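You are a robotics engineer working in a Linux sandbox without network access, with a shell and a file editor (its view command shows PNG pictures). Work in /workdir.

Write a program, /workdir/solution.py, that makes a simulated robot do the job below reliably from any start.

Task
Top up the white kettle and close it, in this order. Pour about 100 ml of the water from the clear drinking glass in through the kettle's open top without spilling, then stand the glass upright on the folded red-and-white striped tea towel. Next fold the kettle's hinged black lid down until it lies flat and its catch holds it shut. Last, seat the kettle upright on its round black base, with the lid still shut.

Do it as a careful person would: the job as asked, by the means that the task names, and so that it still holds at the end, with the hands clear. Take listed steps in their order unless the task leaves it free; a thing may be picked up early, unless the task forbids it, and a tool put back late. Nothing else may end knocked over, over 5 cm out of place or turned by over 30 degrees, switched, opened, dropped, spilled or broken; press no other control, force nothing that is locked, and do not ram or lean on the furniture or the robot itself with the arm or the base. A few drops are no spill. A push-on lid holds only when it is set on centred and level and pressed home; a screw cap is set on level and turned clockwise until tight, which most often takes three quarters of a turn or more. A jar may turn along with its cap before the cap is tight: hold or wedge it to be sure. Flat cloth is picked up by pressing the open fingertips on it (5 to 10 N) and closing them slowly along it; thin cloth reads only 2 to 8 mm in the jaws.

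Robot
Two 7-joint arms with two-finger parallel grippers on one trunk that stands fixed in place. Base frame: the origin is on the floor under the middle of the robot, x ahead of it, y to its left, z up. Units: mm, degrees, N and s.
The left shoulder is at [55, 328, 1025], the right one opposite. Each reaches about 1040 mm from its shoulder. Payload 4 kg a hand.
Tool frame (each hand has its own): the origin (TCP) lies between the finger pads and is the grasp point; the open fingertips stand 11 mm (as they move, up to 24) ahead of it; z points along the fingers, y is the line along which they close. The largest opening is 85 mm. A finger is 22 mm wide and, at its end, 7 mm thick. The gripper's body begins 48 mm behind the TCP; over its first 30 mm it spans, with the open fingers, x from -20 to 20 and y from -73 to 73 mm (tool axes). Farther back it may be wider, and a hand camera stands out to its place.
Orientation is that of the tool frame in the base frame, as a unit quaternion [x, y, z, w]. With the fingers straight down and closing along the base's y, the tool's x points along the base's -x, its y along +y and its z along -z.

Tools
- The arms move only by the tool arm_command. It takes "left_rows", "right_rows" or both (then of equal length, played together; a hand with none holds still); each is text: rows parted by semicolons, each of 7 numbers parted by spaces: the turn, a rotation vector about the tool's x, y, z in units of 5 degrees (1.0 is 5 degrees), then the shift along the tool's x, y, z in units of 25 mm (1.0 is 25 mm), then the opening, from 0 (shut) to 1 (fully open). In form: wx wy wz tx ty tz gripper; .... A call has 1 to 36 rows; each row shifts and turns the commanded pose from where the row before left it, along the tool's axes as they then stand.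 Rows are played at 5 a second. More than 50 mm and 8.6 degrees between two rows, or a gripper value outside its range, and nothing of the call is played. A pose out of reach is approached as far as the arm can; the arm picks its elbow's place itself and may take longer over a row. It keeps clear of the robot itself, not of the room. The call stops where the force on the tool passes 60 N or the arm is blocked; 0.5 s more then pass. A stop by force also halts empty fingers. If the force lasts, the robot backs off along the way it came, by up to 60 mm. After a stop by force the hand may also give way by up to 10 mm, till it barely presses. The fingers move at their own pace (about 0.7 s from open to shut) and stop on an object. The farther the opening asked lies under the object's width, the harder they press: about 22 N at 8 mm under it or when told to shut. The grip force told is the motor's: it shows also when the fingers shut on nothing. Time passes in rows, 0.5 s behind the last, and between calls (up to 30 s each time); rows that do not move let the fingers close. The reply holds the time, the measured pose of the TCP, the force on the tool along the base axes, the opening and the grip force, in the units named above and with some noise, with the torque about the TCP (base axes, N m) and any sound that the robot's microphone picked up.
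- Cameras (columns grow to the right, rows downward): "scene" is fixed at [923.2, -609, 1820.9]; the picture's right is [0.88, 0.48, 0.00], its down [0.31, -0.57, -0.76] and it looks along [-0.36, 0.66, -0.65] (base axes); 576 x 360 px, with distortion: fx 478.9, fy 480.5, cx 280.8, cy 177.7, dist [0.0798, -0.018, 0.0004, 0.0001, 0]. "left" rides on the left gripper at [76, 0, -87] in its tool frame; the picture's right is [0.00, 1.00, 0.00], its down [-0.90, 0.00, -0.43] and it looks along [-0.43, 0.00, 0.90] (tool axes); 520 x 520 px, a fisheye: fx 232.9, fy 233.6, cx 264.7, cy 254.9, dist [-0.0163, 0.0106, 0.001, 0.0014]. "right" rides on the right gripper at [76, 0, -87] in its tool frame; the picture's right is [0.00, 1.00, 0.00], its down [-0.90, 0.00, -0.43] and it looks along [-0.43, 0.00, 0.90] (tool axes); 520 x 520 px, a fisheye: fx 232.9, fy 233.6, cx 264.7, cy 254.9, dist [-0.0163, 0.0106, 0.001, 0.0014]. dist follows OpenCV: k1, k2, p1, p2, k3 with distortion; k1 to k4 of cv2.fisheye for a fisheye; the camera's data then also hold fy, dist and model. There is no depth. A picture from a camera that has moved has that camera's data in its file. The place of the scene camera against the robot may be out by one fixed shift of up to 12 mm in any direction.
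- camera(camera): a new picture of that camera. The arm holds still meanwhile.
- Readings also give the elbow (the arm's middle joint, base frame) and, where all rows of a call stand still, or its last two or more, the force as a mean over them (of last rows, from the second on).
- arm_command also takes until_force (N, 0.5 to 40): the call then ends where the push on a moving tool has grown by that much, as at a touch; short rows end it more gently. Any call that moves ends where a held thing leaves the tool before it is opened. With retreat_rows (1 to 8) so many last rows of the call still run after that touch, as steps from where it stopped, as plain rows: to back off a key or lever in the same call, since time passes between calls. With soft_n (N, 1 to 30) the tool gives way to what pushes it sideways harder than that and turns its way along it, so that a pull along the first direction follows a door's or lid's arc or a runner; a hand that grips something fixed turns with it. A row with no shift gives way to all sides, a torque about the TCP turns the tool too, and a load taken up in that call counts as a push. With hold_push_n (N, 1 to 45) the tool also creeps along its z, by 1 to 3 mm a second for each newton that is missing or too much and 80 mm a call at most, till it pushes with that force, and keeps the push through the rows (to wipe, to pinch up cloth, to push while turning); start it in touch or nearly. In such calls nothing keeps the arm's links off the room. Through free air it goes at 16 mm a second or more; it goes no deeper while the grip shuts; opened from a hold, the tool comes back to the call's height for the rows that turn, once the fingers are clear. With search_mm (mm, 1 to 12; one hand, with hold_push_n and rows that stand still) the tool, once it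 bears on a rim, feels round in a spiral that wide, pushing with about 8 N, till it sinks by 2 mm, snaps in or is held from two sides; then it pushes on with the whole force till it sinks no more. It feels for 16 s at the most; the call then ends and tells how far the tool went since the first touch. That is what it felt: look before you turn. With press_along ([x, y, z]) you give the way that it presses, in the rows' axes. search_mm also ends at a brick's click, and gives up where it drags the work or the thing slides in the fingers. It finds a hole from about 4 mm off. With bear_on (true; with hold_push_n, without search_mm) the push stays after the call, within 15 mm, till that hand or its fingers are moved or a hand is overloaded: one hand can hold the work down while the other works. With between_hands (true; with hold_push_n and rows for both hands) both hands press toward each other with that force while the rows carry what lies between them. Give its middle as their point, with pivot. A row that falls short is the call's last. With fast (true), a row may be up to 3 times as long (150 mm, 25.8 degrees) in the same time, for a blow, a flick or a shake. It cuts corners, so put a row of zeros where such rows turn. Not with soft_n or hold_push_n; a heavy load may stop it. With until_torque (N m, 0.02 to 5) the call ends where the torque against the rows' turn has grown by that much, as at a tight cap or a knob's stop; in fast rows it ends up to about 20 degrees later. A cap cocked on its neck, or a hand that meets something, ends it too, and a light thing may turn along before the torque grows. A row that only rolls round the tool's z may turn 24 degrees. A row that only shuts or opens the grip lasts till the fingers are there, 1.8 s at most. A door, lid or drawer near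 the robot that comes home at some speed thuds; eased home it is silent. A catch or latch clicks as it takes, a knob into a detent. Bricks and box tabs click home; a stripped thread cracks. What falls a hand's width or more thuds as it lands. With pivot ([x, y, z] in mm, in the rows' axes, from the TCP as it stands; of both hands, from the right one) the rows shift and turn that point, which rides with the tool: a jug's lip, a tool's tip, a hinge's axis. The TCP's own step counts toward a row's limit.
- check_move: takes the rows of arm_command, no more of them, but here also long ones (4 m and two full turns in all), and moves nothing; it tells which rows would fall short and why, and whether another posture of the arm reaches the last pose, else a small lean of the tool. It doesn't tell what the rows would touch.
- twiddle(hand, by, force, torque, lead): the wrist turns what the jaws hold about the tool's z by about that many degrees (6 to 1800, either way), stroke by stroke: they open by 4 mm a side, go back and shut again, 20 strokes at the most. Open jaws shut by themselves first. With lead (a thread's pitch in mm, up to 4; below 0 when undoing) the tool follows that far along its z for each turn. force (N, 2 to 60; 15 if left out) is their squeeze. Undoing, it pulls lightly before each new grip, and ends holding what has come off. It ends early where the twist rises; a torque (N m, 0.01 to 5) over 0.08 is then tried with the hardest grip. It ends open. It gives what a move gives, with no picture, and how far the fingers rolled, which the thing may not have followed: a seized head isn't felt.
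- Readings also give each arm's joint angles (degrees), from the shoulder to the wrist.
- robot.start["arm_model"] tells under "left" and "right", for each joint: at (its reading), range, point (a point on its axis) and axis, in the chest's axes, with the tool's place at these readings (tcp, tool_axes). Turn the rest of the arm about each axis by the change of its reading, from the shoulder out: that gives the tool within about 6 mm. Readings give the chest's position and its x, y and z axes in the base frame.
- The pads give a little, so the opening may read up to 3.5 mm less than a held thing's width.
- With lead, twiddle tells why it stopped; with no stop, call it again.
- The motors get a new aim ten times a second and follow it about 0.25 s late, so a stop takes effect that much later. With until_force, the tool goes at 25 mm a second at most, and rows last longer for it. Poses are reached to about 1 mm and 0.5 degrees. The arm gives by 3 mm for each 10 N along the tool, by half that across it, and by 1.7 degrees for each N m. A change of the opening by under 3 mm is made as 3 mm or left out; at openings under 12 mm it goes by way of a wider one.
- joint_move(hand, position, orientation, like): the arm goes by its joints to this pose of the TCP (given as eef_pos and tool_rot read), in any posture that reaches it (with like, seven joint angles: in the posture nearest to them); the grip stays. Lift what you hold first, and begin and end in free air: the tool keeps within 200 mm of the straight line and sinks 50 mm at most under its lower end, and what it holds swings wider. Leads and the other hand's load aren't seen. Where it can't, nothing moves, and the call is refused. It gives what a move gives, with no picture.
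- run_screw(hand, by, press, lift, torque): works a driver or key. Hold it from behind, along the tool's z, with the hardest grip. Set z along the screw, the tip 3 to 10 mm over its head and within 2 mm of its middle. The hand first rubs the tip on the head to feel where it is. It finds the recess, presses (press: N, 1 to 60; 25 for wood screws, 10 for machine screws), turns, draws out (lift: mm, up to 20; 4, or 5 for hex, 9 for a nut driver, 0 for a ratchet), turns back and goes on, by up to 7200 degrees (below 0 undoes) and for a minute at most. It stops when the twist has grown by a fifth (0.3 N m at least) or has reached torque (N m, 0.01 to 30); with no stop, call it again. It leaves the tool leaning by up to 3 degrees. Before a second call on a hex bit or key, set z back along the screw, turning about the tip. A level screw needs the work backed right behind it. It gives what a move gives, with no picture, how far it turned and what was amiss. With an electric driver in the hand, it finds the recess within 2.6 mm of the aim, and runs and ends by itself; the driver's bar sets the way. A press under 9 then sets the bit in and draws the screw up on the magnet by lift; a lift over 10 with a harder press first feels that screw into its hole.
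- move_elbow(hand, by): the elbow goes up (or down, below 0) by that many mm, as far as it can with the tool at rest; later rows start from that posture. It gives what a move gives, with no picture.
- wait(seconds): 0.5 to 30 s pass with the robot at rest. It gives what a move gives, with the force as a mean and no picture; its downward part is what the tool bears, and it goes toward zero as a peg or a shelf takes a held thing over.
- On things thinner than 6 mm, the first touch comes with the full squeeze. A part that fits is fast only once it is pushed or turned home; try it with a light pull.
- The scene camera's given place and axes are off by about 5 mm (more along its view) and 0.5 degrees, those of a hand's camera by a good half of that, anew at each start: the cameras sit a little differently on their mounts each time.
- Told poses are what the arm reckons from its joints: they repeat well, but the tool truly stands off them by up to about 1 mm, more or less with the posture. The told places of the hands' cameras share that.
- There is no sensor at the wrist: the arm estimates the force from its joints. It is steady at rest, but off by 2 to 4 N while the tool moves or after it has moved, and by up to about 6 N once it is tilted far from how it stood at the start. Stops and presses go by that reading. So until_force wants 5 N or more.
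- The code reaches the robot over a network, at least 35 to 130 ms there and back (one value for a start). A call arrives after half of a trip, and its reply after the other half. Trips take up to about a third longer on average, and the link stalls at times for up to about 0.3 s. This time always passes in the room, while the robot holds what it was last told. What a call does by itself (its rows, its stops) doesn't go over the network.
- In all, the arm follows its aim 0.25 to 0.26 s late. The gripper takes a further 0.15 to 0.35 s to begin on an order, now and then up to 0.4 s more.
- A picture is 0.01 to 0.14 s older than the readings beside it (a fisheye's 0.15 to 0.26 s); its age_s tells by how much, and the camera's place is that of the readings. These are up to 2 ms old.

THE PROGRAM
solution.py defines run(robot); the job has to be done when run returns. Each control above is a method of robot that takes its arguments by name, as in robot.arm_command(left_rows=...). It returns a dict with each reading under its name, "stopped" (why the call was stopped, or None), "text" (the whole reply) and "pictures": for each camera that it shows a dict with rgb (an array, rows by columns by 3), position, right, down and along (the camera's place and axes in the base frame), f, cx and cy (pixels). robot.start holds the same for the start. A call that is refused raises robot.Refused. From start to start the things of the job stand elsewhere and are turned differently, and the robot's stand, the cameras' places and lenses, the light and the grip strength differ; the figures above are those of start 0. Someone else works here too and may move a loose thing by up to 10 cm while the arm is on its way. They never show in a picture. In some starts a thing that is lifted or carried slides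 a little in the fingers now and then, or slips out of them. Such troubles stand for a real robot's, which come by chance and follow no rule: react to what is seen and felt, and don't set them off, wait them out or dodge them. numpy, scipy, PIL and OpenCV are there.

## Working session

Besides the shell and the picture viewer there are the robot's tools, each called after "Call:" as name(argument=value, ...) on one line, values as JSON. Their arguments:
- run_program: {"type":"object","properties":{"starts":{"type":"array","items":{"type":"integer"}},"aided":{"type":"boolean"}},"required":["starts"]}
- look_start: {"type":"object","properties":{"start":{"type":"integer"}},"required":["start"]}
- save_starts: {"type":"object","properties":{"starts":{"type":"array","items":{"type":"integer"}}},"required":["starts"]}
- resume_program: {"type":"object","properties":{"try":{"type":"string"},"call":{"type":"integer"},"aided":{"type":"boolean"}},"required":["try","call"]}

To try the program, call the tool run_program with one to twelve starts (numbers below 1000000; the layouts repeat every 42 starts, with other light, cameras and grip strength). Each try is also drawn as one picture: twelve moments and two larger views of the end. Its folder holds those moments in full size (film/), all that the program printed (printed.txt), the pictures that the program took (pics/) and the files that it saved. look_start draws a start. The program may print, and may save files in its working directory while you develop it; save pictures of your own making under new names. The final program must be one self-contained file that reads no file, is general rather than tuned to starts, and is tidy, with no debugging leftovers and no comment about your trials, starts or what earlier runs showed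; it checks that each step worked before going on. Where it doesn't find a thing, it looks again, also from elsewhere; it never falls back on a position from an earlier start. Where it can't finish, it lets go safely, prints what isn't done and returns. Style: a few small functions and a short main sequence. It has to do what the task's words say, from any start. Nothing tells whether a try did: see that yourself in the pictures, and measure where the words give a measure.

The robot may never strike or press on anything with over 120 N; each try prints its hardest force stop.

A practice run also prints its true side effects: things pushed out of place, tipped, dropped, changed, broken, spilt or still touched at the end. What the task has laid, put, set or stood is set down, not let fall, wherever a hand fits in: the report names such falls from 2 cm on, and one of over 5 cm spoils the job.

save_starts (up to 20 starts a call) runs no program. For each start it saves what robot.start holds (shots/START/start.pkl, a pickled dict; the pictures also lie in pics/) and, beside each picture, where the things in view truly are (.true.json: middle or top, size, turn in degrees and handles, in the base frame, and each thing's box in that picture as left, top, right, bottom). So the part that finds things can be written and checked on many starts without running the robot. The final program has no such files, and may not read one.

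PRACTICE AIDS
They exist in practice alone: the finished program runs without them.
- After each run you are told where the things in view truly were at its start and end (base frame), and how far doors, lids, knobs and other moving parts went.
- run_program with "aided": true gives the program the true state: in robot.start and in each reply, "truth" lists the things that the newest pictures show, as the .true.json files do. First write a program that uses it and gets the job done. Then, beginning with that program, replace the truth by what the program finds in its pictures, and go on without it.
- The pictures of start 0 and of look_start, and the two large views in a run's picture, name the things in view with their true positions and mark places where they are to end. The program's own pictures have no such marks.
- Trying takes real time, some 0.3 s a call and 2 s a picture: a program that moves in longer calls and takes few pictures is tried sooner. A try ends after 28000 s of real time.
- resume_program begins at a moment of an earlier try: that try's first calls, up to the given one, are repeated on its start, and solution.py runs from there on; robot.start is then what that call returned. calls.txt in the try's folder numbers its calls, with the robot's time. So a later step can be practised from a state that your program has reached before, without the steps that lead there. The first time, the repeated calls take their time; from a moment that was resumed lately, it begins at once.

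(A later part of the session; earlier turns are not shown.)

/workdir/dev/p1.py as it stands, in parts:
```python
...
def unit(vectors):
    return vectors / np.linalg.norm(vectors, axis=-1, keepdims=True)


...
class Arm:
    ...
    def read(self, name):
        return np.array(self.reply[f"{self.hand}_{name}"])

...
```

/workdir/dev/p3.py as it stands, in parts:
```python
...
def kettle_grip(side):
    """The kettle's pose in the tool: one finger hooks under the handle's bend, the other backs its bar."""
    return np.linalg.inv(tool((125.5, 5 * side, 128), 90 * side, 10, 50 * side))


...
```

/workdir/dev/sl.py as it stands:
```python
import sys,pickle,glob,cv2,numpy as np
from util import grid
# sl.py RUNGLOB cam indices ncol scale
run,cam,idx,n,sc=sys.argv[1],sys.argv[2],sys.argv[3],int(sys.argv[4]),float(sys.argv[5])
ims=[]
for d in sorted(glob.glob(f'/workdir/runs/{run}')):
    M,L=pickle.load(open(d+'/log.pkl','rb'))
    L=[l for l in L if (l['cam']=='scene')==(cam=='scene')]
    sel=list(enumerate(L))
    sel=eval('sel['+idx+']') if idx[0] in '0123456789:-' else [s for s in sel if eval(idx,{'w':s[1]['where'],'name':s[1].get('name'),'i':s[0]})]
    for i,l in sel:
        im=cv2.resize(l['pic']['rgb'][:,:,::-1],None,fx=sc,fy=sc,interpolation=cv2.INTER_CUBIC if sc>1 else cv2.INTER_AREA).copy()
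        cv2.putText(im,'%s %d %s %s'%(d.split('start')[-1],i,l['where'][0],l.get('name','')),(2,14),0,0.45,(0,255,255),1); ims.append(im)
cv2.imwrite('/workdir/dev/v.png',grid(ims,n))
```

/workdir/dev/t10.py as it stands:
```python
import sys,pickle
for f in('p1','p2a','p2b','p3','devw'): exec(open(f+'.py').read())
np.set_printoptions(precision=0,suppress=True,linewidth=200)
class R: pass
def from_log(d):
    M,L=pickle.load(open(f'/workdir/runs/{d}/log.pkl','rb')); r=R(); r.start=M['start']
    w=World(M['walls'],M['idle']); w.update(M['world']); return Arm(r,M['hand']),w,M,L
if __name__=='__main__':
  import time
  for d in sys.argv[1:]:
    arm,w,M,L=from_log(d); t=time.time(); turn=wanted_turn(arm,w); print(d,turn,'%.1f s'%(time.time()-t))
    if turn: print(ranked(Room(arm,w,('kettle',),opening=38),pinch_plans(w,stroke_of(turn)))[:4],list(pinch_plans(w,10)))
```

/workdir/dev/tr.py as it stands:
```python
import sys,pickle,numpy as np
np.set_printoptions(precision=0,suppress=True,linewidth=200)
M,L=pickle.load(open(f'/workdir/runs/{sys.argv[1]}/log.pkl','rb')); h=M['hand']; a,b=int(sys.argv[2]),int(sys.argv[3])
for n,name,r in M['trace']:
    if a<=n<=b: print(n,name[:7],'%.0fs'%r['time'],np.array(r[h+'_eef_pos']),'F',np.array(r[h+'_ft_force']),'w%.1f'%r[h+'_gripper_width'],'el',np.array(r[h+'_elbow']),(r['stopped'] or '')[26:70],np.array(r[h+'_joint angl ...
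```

Call:
run_program(starts=[0,1,2,3,4,5,6,7,8,9], aided=true)

```text
start 0: the program ran to its end; ended at 174 s after 130 calls; force stops 0; side effects: none; picture: runs/020_start0/film.png
truly, at the start (base frame, mm): drinking glass middle [615.0, -91.0, 956.0], turned 109.0 degrees; kettle middle [823.0, 133.0, 1008.0], turned -12.0 degrees; folded tea towel middle [562.0, 224.0, 918.0], turned 54.0 degrees; kettle lid middle [844.0, 129.0, 1166.0], turned to 81.8 degrees (shut 0.0, open 82.0); kettle base top [959.0, 317.0, 927.0], turned -64.0 degrees
truly, at the end (base frame, mm): drinking glass middle [562.0, 224.0, 973.0], turned 109.0 degrees; kettle middle [806.0, 169.0, 1008.0], turned 62.0 degrees; folded tea towel middle [562.0, 224.0, 918.0], turned 53.0 degrees; kettle lid middle [793.0, 144.0, 1109.0], turned to -0.0 degrees (shut 0.0, open 82.0); kettle base top [959.0, 317.0, 927.0], turned -64.0 degrees; kettle base middle [959.0, 317.0, 921.0], turned 26.0 degrees; kettle base cord middle [1002.0, 268.0, 970.0]; kettle switch middle [903.0, 145.0, 932.0], turned to 0.0 degrees (shut 0.0, open 14.0); kettle base plug middle [1088.0, 140.0, 1080.0], turned -90.0 degrees; top kitchen unit drawer middle [725.0, 199.0, 787.0], slid to 0.0 (shut 0.0, open 475.0); empty condensed milk tin middle [1030.0, 30.0, 951.0], turned -180.0 degrees
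truly, parts that move: kettle lid turns from 0 (shut) to 82 (open) degrees: 81.8 at the start, -0 to 81.9 on the way, -0 at the end; kettle switch turns from 0 (shut) to 14 (open) degrees: 0 at the start, 0 to 0 on the way, 0 at the end; top kitchen unit drawer slides from 0 (shut) to 475 (open) mm: 0 at the start, 0 to 0 on the way, 0 at the end; second kitchen unit drawer slides from 0 (shut) to 475 (open) mm: 0 at the start, 0 to 0 on the way, 0 at the end
walls 2 turn 75 [kettle 2 m15] [123 click] FAILED Unfinished('the arm stopped: stopped in row 3 (left hand): the arm was blocked (upper arm on something outside); the commanded pos ['seat_kettle', 'inspect', 'approach'] END [-168.5 -177.1] z -17.0 tilt 0

start 1: the program ran to its end; ended at 169 s after 127 calls; force stops 0; side effects: kettle is still touched; picture: runs/020_start1/film.png
truly, at the start (base frame, mm): drinking glass middle [608.0, 65.0, 956.0], turned 143.0 degrees; kettle middle [881.0, -23.0, 1008.0], turned 89.0 degrees; folded tea towel middle [604.0, 340.0, 918.0], turned 143.0 degrees; kettle lid middle [880.0, -1.0, 1166.0], turned to 81.8 degrees (shut 0.0, open 82.0); kettle base top [953.0, 324.0, 927.0], turned -107.0 degrees
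truly, at the end (base frame, mm): drinking glass middle [604.0, 340.0, 973.0], turned 154.0 degrees; kettle middle [902.0, -20.0, 1010.0], turned 92.0 degrees; folded tea towel middle [604.0, 340.0, 918.0], turned 144.0 degrees; kettle lid middle [905.0, -44.0, 1112.0], turned to -0.0 degrees (shut 0.0, open 82.0); kettle base top [953.0, 324.0, 927.0], turned -107.0 degrees; kettle switch middle [996.0, 5.0, 931.0], turned to 0.0 degrees (shut 0.0, open 14.0); empty condensed milk tin middle [1037.0, 35.0, 951.0], turned 178.0 degrees; bottle of washing-up liquid middle [1008.0, -69.0, 1002.0], turned -90.0 degrees; washing-up liquid cap middle [1008.0, -69.0, 1091.0], turned -90.0 degrees; kettle base plug middle [1088.0, 140.0, 1080.0], turned -90.0 degrees; kettle base cord middle [1048.0, 277.0, 962.0]; kettle base middle [953.0, 324.0, 921.0], turned -17.0 degrees; top kitchen unit drawer middle [725.0, 199.0, 787.0], slid to 0.0 (shut 0.0, open 475.0); second kitchen unit drawer middle [725.0, 199.0, 642.0], slid to 0.0 (shut 0.0, open 475.0)
truly, parts that move: kettle lid turns from 0 (shut) to 82 (open) degrees: 81.8 at the start, -0 to 81.8 on the way, -0 at the end; top kitchen unit drawer slides from 0 (shut) to 475 (open) mm: 0 at the start, 0 to 0 on the way, 0 at the end; second kitchen unit drawer slides from 0 (shut) to 475 (open) mm: 0 at the start, 0 to 0 on the way, 0 at the end; kettle switch turns from 0 (shut) to 14 (open) degrees: 0 at the start, 0 to 0 on the way, 0 at the end; tap spout turns from 0 (shut) to 60 (open) degrees: 0 at the start, 0 to 0 on the way, 0 at the end; tap lever turns from 0 (shut) to 40 (open) degrees: -0 at the start, -0 to -0 on the way, -0 at the end
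walls 2 turn 0 [kettle (0, 1) m14] [89 click] side -1 15 130 70 FAILED Unfinished('the arm stopped: stopped in row 17 (left hand): the arm was blocked; the commanded pose is now the measured one') ['seat_kettle', 'go'] END [ -72.6 -380. ] z -17.0 tilt 0

start 2: the program ran to its end; ended at 70 s after 48 calls; force stops 0; side effects: none; picture: runs/020_start2/film.png
truly, at the start (base frame, mm): drinking glass middle [715.0, 531.0, 956.0], turned -93.0 degrees; kettle middle [395.0, 530.0, 1008.0], turned -100.0 degrees; folded tea towel middle [156.0, 651.0, 918.0], turned -43.0 degrees; kettle lid middle [392.0, 509.0, 1166.0], turned to 81.8 degrees (shut 0.0, open 82.0); kettle base top [343.0, 811.0, 927.0], turned -138.0 degrees; kettle switch middle [296.0, 524.0, 932.0], turned to 0.0 degrees (shut 0.0, open 14.0); top kitchen unit drawer middle [408.0, 618.0, 787.0], slid to 0.0 (shut 0.0, open 475.0)
truly, at the end (base frame, mm): drinking glass middle [715.0, 531.0, 956.0], turned -93.0 degrees; kettle middle [434.0, 556.0, 1008.0], turned -23.0 degrees; folded tea towel middle [156.0, 651.0, 918.0], turned -43.0 degrees; kettle lid middle [454.0, 548.0, 1166.0], turned to 81.8 degrees (shut 0.0, open 82.0); kettle base top [343.0, 811.0, 927.0], turned -138.0 degrees; kettle switch middle [419.0, 458.0, 932.0], turned to 0.0 degrees (shut 0.0, open 14.0); kettle base middle [343.0, 811.0, 921.0], turned -48.0 degrees; top kitchen unit drawer middle [408.0, 618.0, 787.0], slid to 0.0 (shut 0.0, open 475.0); kettle base cord middle [570.0, 837.0, 958.0]
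truly, parts that move: kettle lid turns from 0 (shut) to 82 (open) degrees: 81.8 at the start, 81.7 to 81.9 on the way, 81.8 at the end; kettle switch turns from 0 (shut) to 14 (open) degrees: 0 at the start, 0 to 0 on the way, 0 at the end; top kitchen unit drawer slides from 0 (shut) to 475 (open) mm: 0 at the start, 0 to 0 on the way, 0 at the end
walls 2 turn 75 noway noway noway noway noway noway noway noway noway noway noway noway noway noway noway FAILED Unfinished('there is no clear way to the glass') ['take_glass', 'inspect', 'approach'] END [  60.6 -242.1] z -17.0 tilt 0

start 3: the program ran to its end; ended at 180 s after 135 calls; force stops 0; side effects: kettle is still touched; picture: runs/020_start3/film.png
truly, at the start (base frame, mm): drinking glass middle [616.0, -38.0, 956.0], turned 75.0 degrees; kettle middle [870.0, 63.0, 1008.0], turned -98.0 degrees; folded tea towel middle [626.0, 202.0, 918.0], turned 30.0 degrees; kettle lid middle [868.0, 41.0, 1166.0], turned to 81.8 degrees (shut 0.0, open 82.0); kettle base top [897.0, 303.0, 927.0], turned 85.0 degrees
truly, at the end (base frame, mm): drinking glass middle [625.0, 203.0, 973.0], turned 66.0 degrees; kettle middle [883.0, 57.0, 1008.0], turned -93.0 degrees; folded tea towel middle [626.0, 202.0, 918.0], turned 30.0 degrees; kettle lid middle [885.0, 84.0, 1109.0], turned to -0.0 degrees (shut 0.0, open 82.0); kettle base top [897.0, 303.0, 927.0], turned 85.0 degrees; kettle switch middle [785.0, 37.0, 932.0], turned to -0.0 degrees (shut 0.0, open 14.0); bottle of washing-up liquid middle [1008.0, -69.0, 1002.0], turned -90.0 degrees; washing-up liquid cap middle [1008.0, -69.0, 1091.0], turned -90.0 degrees; empty condensed milk tin middle [1030.0, 30.0, 951.0],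 turned -180.0 degrees; kettle base cord middle [960.0, 153.0, 974.0]; kettle base plug middle [1088.0, 140.0, 1080.0], turned -90.0 degrees; plug middle [1022.0, -243.0, 926.0], turned -90.0 degrees; kettle base middle [897.0, 303.0, 921.0], turned 175.0 degrees; top kitchen unit drawer middle [725.0, 199.0, 787.0], slid to 0.0 (shut 0.0, open 475.0); tap spout middle [950.0, -433.0, 1182.0], turned to 0.0 degrees (shut 0.0, open 60.0)
truly, parts that move: kettle lid turns from 0 (shut) to 82 (open) degrees: 81.8 at the start, -0 to 81.8 on the way, -0 at the end; kettle switch turns from 0 (shut) to 14 (open) degrees: 0 at the start, 0 to 0 on the way, -0 at the end; top kitchen unit drawer slides from 0 (shut) to 475 (open) mm: 0 at the start, 0 to 0 on the way, 0 at the end; second kitchen unit drawer slides from 0 (shut) to 475 (open) mm: 0 at the start, 0 to 0 on the way, 0 at the end; tap spout turns from 0 (shut) to 60 (open) degrees: 0 at the start, 0 to 0 on the way, 0 at the end
walls 2 turn 0 [98 click] side 1 24 -90 70 FAILED Unfinished('the arm stopped: stopped in row 17 (left hand): the arm was blocked; the commanded pose is now the measured one') ['seat_kettle', 'go'] END [ -22.4 -207.3] z -17.0 tilt 0

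start 4: the program ran to its end; ended at 165 s after 135 calls; force stops 0; side effects: kettle is still touched; picture: runs/020_start4/film.png
truly, at the start (base frame, mm): drinking glass middle [640.0, -130.0, 956.0], turned -3.0 degrees; kettle middle [864.0, 2.0, 1008.0], turned -98.0 degrees; folded tea towel middle [605.0, 136.0, 918.0], turned -46.0 degrees; kettle lid middle [861.0, -20.0, 1166.0], turned to 81.8 degrees (shut 0.0, open 82.0); kettle base top [888.0, 303.0, 927.0], turned 54.0 degrees
truly, at the end (base frame, mm): drinking glass middle [604.0, 136.0, 973.0], turned -1.0 degrees; kettle middle [877.0, -3.0, 1010.0], turned -98.0 degrees; folded tea towel middle [605.0, 136.0, 918.0], turned -46.0 degrees; kettle lid middle [884.0, 23.0, 1111.0], turned to -0.0 degrees (shut 0.0, open 82.0); kettle base top [888.0, 303.0, 927.0], turned 54.0 degrees; bottle of washing-up liquid middle [1008.0, -69.0, 1002.0], turned -90.0 degrees; washing-up liquid cap middle [1008.0, -69.0, 1091.0], turned -90.0 degrees; empty condensed milk tin middle [1030.0, 30.0, 951.0], turned -180.0 degrees; plug middle [1022.0, -243.0, 926.0], turned -90.0 degrees; kettle base cord middle [942.0, 189.0, 978.0]; kettle base plug middle [1088.0, 140.0, 1080.0], turned -90.0 degrees; tap spout middle [950.0, -433.0, 1182.0], turned to 0.0 degrees (shut 0.0, open 60.0); top kitchen unit drawer middle [725.0, 199.0, 787.0], slid to 0.0 (shut 0.0, open 475.0); kettle base middle [888.0, 303.0, 921.0], turned 144.0 degrees; tap lever middle [1028.0, -493.0, 982.0], turned to -0.0 degrees (shut 0.0, open 40.0); sponge middle [790.0, -430.0, 756.0]
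truly, parts that move: kettle lid turns from 0 (shut) to 82 (open) degrees: 81.8 at the start, -0 to 81.8 on the way, -0 at the end; kettle switch turns from 0 (shut) to 14 (open) degrees: 0 at the start, 0 to 0 on the way, 0 at the end; top kitchen unit drawer slides from 0 (shut) to 475 (open) mm: 0 at the start, 0 to 0 on the way, 0 at the end; second kitchen unit drawer slides from 0 (shut) to 475 (open) mm: 0 at the start, 0 to 0 on the way, 0 at the end; tap spout turns from 0 (shut) to 60 (open) degrees: 0 at the start, 0 to 0 on the way, 0 at the end; tap lever turns from 0 (shut) to 40 (open) degrees: -0 at the start, -0 to -0 on the way, -0 at the end
walls 2 turn 0 [97 click] side 1 24 -90 70 FAILED Unfinished('the arm stopped: stopped in row 17 (left hand): the arm was blocked (hand on something outside); the commanded pose is ['seat_kettle', 'go'] END [ -19.4 -268.3] z -17.0 tilt 0

start 5: the program ran to its end; ended at 134 s after 101 calls; force stops 0; side effects: none; picture: runs/020_start5/film.png
truly, at the start (base frame, mm): drinking glass middle [655.0, 134.0, 956.0], turned 72.0 degrees; kettle middle [914.0, 33.0, 1008.0], turned -89.0 degrees; folded tea towel middle [646.0, 362.0, 918.0], turned 129.0 degrees; kettle lid middle [915.0, 11.0, 1166.0], turned to 81.8 degrees (shut 0.0, open 82.0); kettle base top [934.0, 329.0, 927.0], turned 163.0 degrees
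truly, at the end (base frame, mm): drinking glass middle [646.0, 361.0, 973.0], turned 82.0 degrees; kettle middle [914.0, 33.0, 1008.0], turned -89.0 degrees; folded tea towel middle [646.0, 362.0, 918.0], turned 129.0 degrees; kettle lid middle [914.0, 61.0, 1109.0], turned to -0.0 degrees (shut 0.0, open 82.0); kettle base top [934.0, 329.0, 927.0], turned 163.0 degrees; kettle base middle [934.0, 329.0, 921.0], turned -107.0 degrees; top kitchen unit drawer middle [775.0, 199.0, 787.0], slid to 0.0 (shut 0.0, open 475.0); kettle base cord middle [1075.0, 176.0, 943.0]; kettle switch middle [818.0, 6.0, 932.0], turned to 0.0 degrees (shut 0.0, open 14.0); kettle base plug middle [1138.0, 140.0, 1080.0], turned -90.0 degrees; empty condensed milk tin middle [1080.0, 30.0, 951.0], turned -180.0 degrees; second kitchen unit drawer middle [775.0, 199.0, 642.0], slid to 0.0 (shut 0.0, open 475.0)
truly, parts that move: kettle lid turns from 0 (shut) to 82 (open) degrees: 81.8 at the start, -0 to 81.8 on the way, -0 at the end; kettle switch turns from 0 (shut) to 14 (open) degrees: 0 at the start, 0 to 0 on the way, 0 at the end; top kitchen unit drawer slides from 0 (shut) to 475 (open) mm: 0 at the start, 0 to 0 on the way, 0 at the end; second kitchen unit drawer slides from 0 (shut) to 475 (open) mm: 0 at the start, 0 to 0 on the way, 0 at the end
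walls 2 turn 0 [92 click] FAILED Unfinished('the arm stopped: stopped in row 4 (left hand): the arm was blocked (upper arm on something outside); the commanded pos ['seat_kettle', 'inspect', 'approach'] END [ -20.6 -263. ] z -17.0 tilt 0

start 6: the program ran to its end; ended at 205 s after 159 calls; force stops 0; side effects: spilled 5 ml or g; kettle is still touched; something was spilt; picture: runs/020_start6/film.png
truly, at the start (base frame, mm): drinking glass middle [578.0, -30.0, 956.0], turned 70.0 degrees; kettle middle [781.0, 143.0, 1008.0], turned 2.0 degrees; folded tea towel middle [705.0, 362.0, 918.0], turned 129.0 degrees; kettle lid middle [803.0, 144.0, 1166.0], turned to 81.8 degrees (shut 0.0, open 82.0); kettle base top [926.0, 457.0, 927.0], turned -180.0 degrees
truly, at the end (base frame, mm): drinking glass middle [705.0, 362.0, 973.0], turned 110.0 degrees; kettle middle [779.0, 107.0, 1013.0], turned -55.0 degrees; folded tea towel middle [705.0, 362.0, 918.0], turned 129.0 degrees; kettle lid middle [773.0, 119.0, 1117.0], turned to -0.0 degrees (shut 0.0, open 82.0); kettle base top [926.0, 457.0, 927.0], turned -180.0 degrees; bottle of washing-up liquid middle [1008.0, -19.0, 1002.0], turned -90.0 degrees; washing-up liquid cap middle [1008.0, -19.0, 1091.0], turned -90.0 degrees; empty condensed milk tin middle [1030.0, 80.0, 951.0], turned -180.0 degrees; kettle base plug middle [1088.0, 190.0, 1080.0], turned -90.0 degrees; plug middle [1022.0, -193.0, 926.0], turned -90.0 degrees; top kitchen unit drawer middle [725.0, 249.0, 787.0], slid to 0.0 (shut 0.0, open 475.0); kettle base cord middle [1051.0, 301.0, 951.0]
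truly, parts that move: kettle lid turns from 0 (shut) to 82 (open) degrees: 81.8 at the start, -0 to 81.9 on the way, -0 at the end; kettle switch turns from 0 (shut) to 14 (open) degrees: 0 at the start, 0 to 0 on the way, 0 at the end; top kitchen unit drawer slides from 0 (shut) to 475 (open) mm: 0 at the start, 0 to 0 on the way, 0 at the end; second kitchen unit drawer slides from 0 (shut) to 475 (open) mm: 0 at the start, 0 to 0 on the way, 0 at the end
walls 2 turn -60 [121 click] side 1 0 -80 0 FAILED Unfinished('the arm stopped: stopped in row 17 (left hand): the arm was blocked; the commanded pose is now the measured one') ['seat_kettle', 'go'] END [-174.5 -316. ] z -17.0 tilt 0

start 7: the program ran to its end; ended at 164 s after 131 calls; force stops 0; side effects: kettle is still touched; picture: runs/020_start7/film.png
truly, at the start (base frame, mm): drinking glass middle [649.0, -24.0, 956.0], turned -72.0 degrees; kettle middle [843.0, 109.0, 1008.0], turned -102.0 degrees; folded tea towel middle [571.0, 227.0, 918.0], turned -1.0 degrees; kettle lid middle [839.0, 88.0, 1166.0], turned to 81.8 degrees (shut 0.0, open 82.0); kettle base top [915.0, 357.0, 927.0], turned 89.0 degrees
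truly, at the end (base frame, mm): drinking glass middle [571.0, 227.0, 973.0], turned -82.0 degrees; kettle middle [864.0, 99.0, 1011.0], turned -108.0 degrees; folded tea towel middle [571.0, 227.0, 918.0], turned -1.0 degrees; kettle lid middle [877.0, 126.0, 1111.0], turned to -0.0 degrees (shut 0.0, open 82.0); kettle base top [915.0, 357.0, 927.0], turned 89.0 degrees; kettle switch middle [762.0, 106.0, 939.0], turned to 0.0 degrees (shut 0.0, open 14.0); washing-up liquid cap middle [1008.0, -19.0, 1091.0], turned -90.0 degrees; bottle of washing-up liquid middle [1008.0, -19.0, 1002.0], turned -90.0 degrees; empty condensed milk tin middle [1030.0, 80.0, 951.0], turned -180.0 degrees; kettle base cord middle [971.0, 196.0, 966.0]; plug middle [1022.0, -193.0, 926.0], turned -90.0 degrees; top kitchen unit drawer middle [725.0, 249.0, 787.0], slid to 0.0 (shut 0.0, open 475.0); kettle base middle [915.0, 357.0, 921.0], turned 179.0 degrees; tap spout middle [950.0, -383.0, 1182.0], turned to 0.0 degrees (shut 0.0, open 60.0)
truly, parts that move: kettle lid turns from 0 (shut) to 82 (open) degrees: 81.8 at the start, -0 to 81.8 on the way, -0 at the end; kettle switch turns from 0 (shut) to 14 (open) degrees: 0 at the start, 0 to 0 on the way, 0 at the end; top kitchen unit drawer slides from 0 (shut) to 475 (open) mm: 0 at the start, 0 to 0 on the way, 0 at the end; second kitchen unit drawer slides from 0 (shut) to 475 (open) mm: 0 at the start, 0 to 0 on the way, 0 at the end; tap spout turns from 0 (shut) to 60 (open) degrees: 0 at the start, 0 to 0 on the way, 0 at the end
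walls 2 turn 0 [97 click] side 1 20 -100 70 FAILED Unfinished('the arm stopped: stopped in row 17 (left hand): the arm was blocked (hand on something outside); the commanded pose is ['seat_kettle', 'go'] END [ -65.1 -215.7] z -17.0 tilt 0

start 8: the program ran to its end; ended at 58 s after 43 calls; force stops 0; side effects: none; picture: runs/020_start8/film.png
truly, at the start (base frame, mm): drinking glass middle [676.0, 146.0, 956.0], turned -49.0 degrees; kettle middle [893.0, 94.0, 1008.0], turned 7.0 degrees; folded tea towel middle [625.0, 324.0, 918.0], turned 100.0 degrees; kettle lid middle [915.0, 97.0, 1166.0], turned to 81.8 degrees (shut 0.0, open 82.0); kettle base top [1003.0, 325.0, 927.0], turned -87.0 degrees
truly, at the end (base frame, mm): drinking glass middle [676.0, 146.0, 956.0], turned -49.0 degrees; kettle middle [891.0, 103.0, 1008.0], turned 21.0 degrees; folded tea towel middle [625.0, 324.0, 918.0], turned 100.0 degrees; kettle lid middle [911.0, 112.0, 1166.0], turned to 81.8 degrees (shut 0.0, open 82.0); kettle base top [1003.0, 325.0, 927.0], turned -87.0 degrees; top kitchen unit drawer middle [775.0, 199.0, 787.0], slid to 0.0 (shut 0.0, open 475.0); kettle switch middle [948.0, 22.0, 932.0], turned to 0.0 degrees (shut 0.0, open 14.0); second kitchen unit drawer middle [775.0, 199.0, 642.0], slid to 0.0 (shut 0.0, open 475.0); kettle base middle [1003.0, 325.0, 921.0], turned 3.0 degrees
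truly, parts that move: kettle lid turns from 0 (shut) to 82 (open) degrees: 81.8 at the start, 81.8 to 81.9 on the way, 81.8 at the end; kettle switch turns from 0 (shut) to 14 (open) degrees: 0 at the start, 0 to 0 on the way, 0 at the end; top kitchen unit drawer slides from 0 (shut) to 475 (open) mm: 0 at the start, 0 to 0 on the way, 0 at the end; second kitchen unit drawer slides from 0 (shut) to 475 (open) mm: 0 at the start, 0 to 0 on the way, 0 at the end
walls 2 turn 15 FAILED Unfinished('the arm stopped: stopped in row 5 (left hand): the arm was blocked (upper arm on something outside); the commanded pos ['take_glass', 'approach', '<genexpr>'] END [-142.8 -233.8] z -17.0 tilt 0

start 9: the program ran to its end; ended at 149 s after 119 calls; force stops 0; side effects: cream glass is still touched; picture: runs/020_start9/film.png
truly, at the start (base frame, mm): drinking glass middle [673.0, -64.0, 956.0], turned 83.0 degrees; kettle middle [679.0, 100.0, 1008.0], turned -168.0 degrees; folded tea towel middle [612.0, 430.0, 918.0], turned -6.0 degrees; kettle lid middle [658.0, 95.0, 1166.0], turned to 81.8 degrees (shut 0.0, open 82.0); kettle base top [913.0, 342.0, 927.0], turned 4.0 degrees; kettle switch middle [636.0, 189.0, 932.0], turned to 0.0 degrees (shut 0.0, open 14.0)
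truly, at the end (base frame, mm): drinking glass middle [660.0, -7.0, 1198.0], turned 142.0 degrees; kettle middle [694.0, 132.0, 1008.0], turned 119.0 degrees; folded tea towel middle [612.0, 430.0, 918.0], turned -6.0 degrees; kettle lid middle [683.0, 151.0, 1166.0], turned to 81.8 degrees (shut 0.0, open 82.0); kettle base top [913.0, 342.0, 927.0], turned 4.0 degrees; washing-up liquid cap middle [1008.0, -19.0, 1091.0], turned -90.0 degrees; bottle of washing-up liquid middle [1008.0, -19.0, 1002.0], turned -90.0 degrees
truly, parts that move: kettle lid turns from 0 (shut) to 82 (open) degrees: 81.8 at the start, 81.8 to 82 on the way, 81.8 at the end; kettle switch turns from 0 (shut) to 14 (open) degrees: 0 at the start, 0 to 0 on the way, 0 at the end; top kitchen unit drawer slides from 0 (shut) to 475 (open) mm: 0 at the start, 0 to 0 on the way, 0 at the end; second kitchen unit drawer slides from 0 (shut) to 475 (open) mm: 0 at the start, 0 to 0 on the way, 0 at the end
walls 2 turn -75 noway noway noway noway noway FAILED Unfinished('there is no clear way to the towel') ['stand_glass', 'approach'] END [-203.  -238.9] z -17.0 tilt 0
```

```bash
cd /workdir/dev; python tr.py 020_start0 122 200 j; echo; python tr.py 020_start5 92 200 j; echo;  python tr.py 020_start8 28 200 j; echo; python tr.py 020_start3 122 200 j; echo; python tr.py 020_start6 150 200 j; grep -n "move_elbow\|joint_move" ../runs/020_start3/calls.txt | tail -4
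```

```text
123 arm_com 163s [ 741.  140. 1152.] F [ 1. -0.  0.] w0.0 el [ 182.  229. 1415.]  [ 42.  22.  30.  96.  29.   1. -41.]
124 arm_com 166s [ 738.  136. 1134.] F [ 1. -0.  1.] w0.0 el [ 183.  208. 1408.] d): the force on the tool changed by as much [ 47.  24.  36.  99.  27.  -3. -42.]
125 arm_com 167s [ 739.  137. 1194.] F [ 0.  1. -2.] w0.0 el [ 173.  254. 1423.]  [ 37.  19.  22.  91.  28.   9. -37.]
126 arm_com 169s [ 739.  137. 1194.] F [ 0. -0. -1.] w85.2 el [ 173.  253. 1423.]  [ 37.  19.  22.  91.  28.   9. -37.]
128 arm_com 170s [ 739.  137. 1194.] F [ 0.  0. -1.] w85.2 el [ 173.  253. 1423.]  [ 37.  19.  22.  91.  28.   9. -37.]
129 arm_com 172s [ 776.  239. 1151.] F [ 1. -1.  1.] w85.2 el [ 222.  345. 1413.]  [ -3.  23. -14.  88.  18.  10. -14.]
130 arm_com 174s [ 810.  344. 1110.] F [ 2. -1. -1.] w84.8 el [ 263.  435. 1378.] d): the arm was blocked (upper arm on someth [-26.  33. -33.  79.  15.  18.   4.]

92 arm_com 122s [ 869.   88. 1152.] F [-0.  4.  0.] w0.0 el [ 330.  320. 1347.]  [  3.  40. -24.  65.  42.  14. -28.]
93 arm_com 124s [ 869.   92. 1134.] F [0. 4. 6.] w0.0 el [ 330.  315. 1347.]  [  4.  40. -21.  68.  42.  10. -30.]
94 arm_com 125s [ 870.   94. 1187.] F [-1.  4. -1.] w0.0 el [ 329.  332. 1348.]  [  1.  40. -30.  60.  39.  21. -22.]
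95 arm_com 127s [ 870.   94. 1187.] F [-0.  4. -1.] w84.8 el [ 329.  332. 1348.]  [  1.  40. -30.  60.  39.  21. -22.]
97 arm_com 128s [ 870.   94. 1187.] F [-0.  4. -1.] w84.8 el [ 329.  332. 1348.]  [  1.  40. -30.  60.  39.  21. -22.]
98 move_el 129s [ 870.   94. 1187.] F [-1.  4. -2.] w84.8 el [ 324.  322. 1352.]  [  3.  39. -25.  60.  31.  20. -17.]
99 arm_com 131s [ 828.  223. 1113.] F [ 0.  3. -2.] w84.8 el [ 288.  386. 1374.]  [-12.  34. -28.  80.  28.  10. -13.]
100 move_el 133s [ 828.  224. 1113.] F [ 0.  4. -2.] w84.8 el [ 287.  380. 1376.]  [-11.  34. -26.  80.  22.  10.  -8.]
101 arm_com 134s [ 793.  325. 1052.] F [-0.  2. -1.] w84.8 el [ 270.  435. 1374.] d): the arm was blocked (upper arm on someth [-25.  34. -31.  90.  22.   5.  -2.]

28 arm_com 44s [ 843.   39. 1095.] F [ 0.  0. -3.] w37.6 el [ 348.  230. 1315.]  [20. 46.  3. 44. -7. 46.  7.]
29 arm_com 45s [ 843.   39. 1153.] F [-0. -0. -2.] w37.6 el [ 349.  229. 1313.]  [20. 47.  3. 33. -7. 55.  6.]
30 wait 46s [ 842.   39. 1153.] F [ 2. -0. -2.] w37.6 el [ 349.  229. 1314.]  [20. 47.  4. 33. -7. 55.  6.]
33 arm_com 48s [ 842.   39. 1153.] F [ 2. -0. -2.] w85.2 el [ 349.  229. 1314.]  [20. 47.  4. 33. -7. 55.  6.]
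35 arm_com 50s [ 743.   81. 1153.] F [-0. -1. -2.] w85.2 el [ 245.  270. 1398.]  [20. 27.  2. 68. -6. 40.  8.]
36 arm_com 51s [ 619.  166. 1081.] F [-0.  2. -2.] w85.2 el [ 179.  301. 1427.]  [16. 17.  2. 88. -6. 45.  9.]
37 arm_com 53s [ 619.  167. 1080.] F [ 1.  1. -3.] w85.2 el [ 180.  298. 1427.]  [17. 17.  3. 87. -4. 46.  7.]
38 wait 54s [ 620.  167. 1080.] F [-0.  0. -4.] w85.2 el [ 182.  298. 1426.]  [17. 17.  3. 87. -5. 46.  8.]
42 arm_com 55s [ 620.  167. 1080.] F [ 0.  0. -4.] w85.2 el [ 182.  298. 1426.]  [17. 17.  3. 87. -5. 46.  8.]
43 arm_com 58s [ 608.  168. 1014.] F [-1.  0. -2.] w85.2 el [ 205.  426. 1408.] d): the arm was blocked (upper arm on someth [-31.  25. -53. 121. -31. -12.  50.]

122 move_el 157s [ 734.   44. 1040.] F [2. 0. 1.] w85.3 el [ 312.  188. 1330.]  [ 31.  44. -20.  70.  75.  62. -97.]
123 arm_com 159s [ 767.   12. 1037.] F [ 2. -0.  1.] w85.3 el [ 314.  168. 1319.]  [ 34.  46. -13.  80. 102.  53. -94.]
124 arm_com 161s [ 799.  -20. 1035.] F [ 3. -0. -0.] w85.3 el [ 330.  174. 1307.]  [ 31.  48.  -7.  86. 137.  45. -96.]
125 arm_com 161s [ 799.  -21. 1036.] F [ 3. -0. -1.] w85.3 el [ 331.  176. 1308.]  [ 31.  48.  -8.  87. 138.  44. -96.]
126 wait 163s [ 798.  -21. 1036.] F [ 3. -0. -0.] w85.3 el [ 331.  176. 1308.]  [ 31.  48.  -8.  87. 138.  44. -96.]
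129 joint_m 165s [ 798.  -21. 1035.] F [ 3. -2.  1.] w85.3 el [ 286.  113. 1305.]  [  45.   48.   17.   88.  140.   35. -114.]
130 move_el 169s [ 799.  -20. 1036.] F [ 2. -2.  1.] w85.3 el [ 462.  330. 1148.]  [  2.  74. -76.  86. 155.  74. -50.]
131 arm_com 170s [ 799.  -21. 1035.] F [ 2. -1.  1.] w85.3 el [ 462.  329. 1148.]  [  2.  74. -76.  86. 156.  74. -50.]
132 arm_com 172s [ 863.  -29. 1024.] F [ 1. -1.  0.] w85.3 el [ 468.  310. 1125.]  [  4.  77. -75.  71. 156.  63. -46.]
133 arm_com 173s [ 862.  -28. 1034.] F [ 2.  0. -9.] w84.3 el [ 467.  311. 1132.]  [  4.  76. -75.  71. 155.  63. -45.]
134 arm_com 175s [ 862.  -30. 1035.] F [ 2. -1. -4.] w58.8 el [ 467.  312. 1130.]  [  4.  76. -76.  71. 156.  63. -47.]
135 arm_com 180s [ 870.  -33. 1037.] F [ 4.  1. -2.] w62.9 el [ 464.  303. 1141.] nd): the arm was blocked; the commanded pose [  5.  75. -80.  65. 143.  61. -35.]

150 arm_com 191s [ 675.  -55. 1036.] F [-3. -1. -1.] w84.8 el [ 219.   -8. 1217.]  [  66.   62.   23.   55. -116.  -75.  118.]
151 arm_com 192s [ 768.    2. 1035.] F [-3. -3.  0.] w84.8 el [ 278.   19. 1207.]  [  56.   64.   24.   51. -115.  -66.  121.]
152 wait 194s [ 769.    3. 1035.] F [-3. -2.  0.] w84.8 el [ 278.   19. 1207.]  [  56.   64.   24.   51. -115.  -66.  121.]
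155 arm_com 195s [ 767.    3. 1036.] F [-3. -2. -0.] w84.8 el [ 276.   19. 1207.]  [  56.   64.   24.   52. -114.  -66.  121.]
156 arm_com 197s [ 822.   38. 1024.] F [-2. -0.  0.] w84.8 el [ 317.   38. 1185.]  [  50.   67.   23.   46. -114.  -62.  123.]
157 arm_com 198s [ 823.   37. 1034.] F [-2. -0. -8.] w83.5 el [ 316.   40. 1190.]  [  49.   66.   23.   45. -114.  -63.  124.]
158 arm_com 201s [ 823.   35. 1036.] F [-1. -3. -0.] w61.2 el [ 315.   41. 1193.] d): the held thing left the tool; the comman [  50.   66.   23.   46. -113.  -62.  120.]
159 arm_com 205s [ 830.   28. 1031.] F [-1. -3. -4.] w64.8 el [ 335.   47. 1172.] nd): the arm was blocked; the commanded pose [  47.   69.   17.   36. -113.  -68.  133.]
116:116 153.2 s move_elbow
122:122 157.3 s move_elbow
129:129 165.3 s joint_move
130:130 169.1 s move_elbow
```

```bash
cd /workdir/dev
cat > t12.py <<'EOF'
from t10 import *
import glob
for d in ['018_start10','019_start2']+['020_start%d'%i for i in (1,3,4,6,7)]:
    arm,w,M,L=from_log(d); h=M['hand']
    if 'trace' not in M: continue
    tr=M['trace']; i=max(i for i,(n,_,r) in enumerate(tr) if r[h+'_gripper_width']>80)
    for n,_,r in tr[i+1:i+6]:
        arm.reply=r; P=arm.pose; wr=P[:3,3]-310*P[:3,2]; side=1 if P[2,1]*1>0 else -1
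        k=min(((P@kettle_grip(s)) for s in (1,-1)),key=lambda k:-k[2,2])[:3,3]
        pts=np.array([arm.read('elbow'),wr,P[:3,3],k])-arm.shoulder
        print(d,n,'tau %.1f'%([19.5,19.4,10.4,15]@pts[:,:2]@unit(pts[0,:2])/1000),'z %.0f'%P[2,3],arm.read('ft_force'),'w %.1f'%arm.width,(r['stopped'] or '')[26:60])
EOF
python t12.py; python sl.py '020_start[63]' hand '"pour" in w' 5 0.6
```

```text
019_start2 149 tau 20.9 z 1036 [  1.   2. -12.] w 64.5 
019_start2 150 tau 19.8 z 1135 [ -1.   3. -18.] w 66.4 
019_start2 151 tau 19.8 z 1135 [ -1.   3. -18.] w 66.4 
019_start2 155 tau 19.8 z 1135 [ -1.   3. -18.] w 66.4 
019_start2 156 tau 17.6 z 1131 [ -0.   3. -19.] w 64.0 d): the held thing left the tool; 
020_start1 126 tau 38.1 z 1034 [ 2. -1. -4.] w 65.2 
020_start1 127 tau 38.5 z 1036 [-1.  0. -6.] w 60.5 nd): the arm was blocked; the comm
020_start3 134 tau 39.0 z 1035 [ 2. -1. -4.] w 58.8 
020_start3 135 tau 39.5 z 1037 [ 4.  1. -2.] w 62.9 nd): the arm was blocked; the comm
020_start4 134 tau 40.8 z 1035 [ 4.  2. -7.] w 64.4 d): the held thing left the tool; 
020_start4 135 tau 41.2 z 1036 [ 1.  2. -9.] w 64.4 nd): the arm was blocked (hand on 
020_start6 158 tau 37.5 z 1036 [-1. -3. -0.] w 61.2 d): the held thing left the tool; 
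020_start6 159 tau 38.6 z 1031 [-1. -3. -4.] w 64.8 nd): the arm was blocked; the comm
020_start7 130 tau 35.4 z 1036 [ 1.  1. -3.] w 62.8 d): the held thing left the tool; 
020_start7 131 tau 35.6 z 1041 [ 0.  0. -6.] w 62.4 nd): the arm was blocked (hand on 
```

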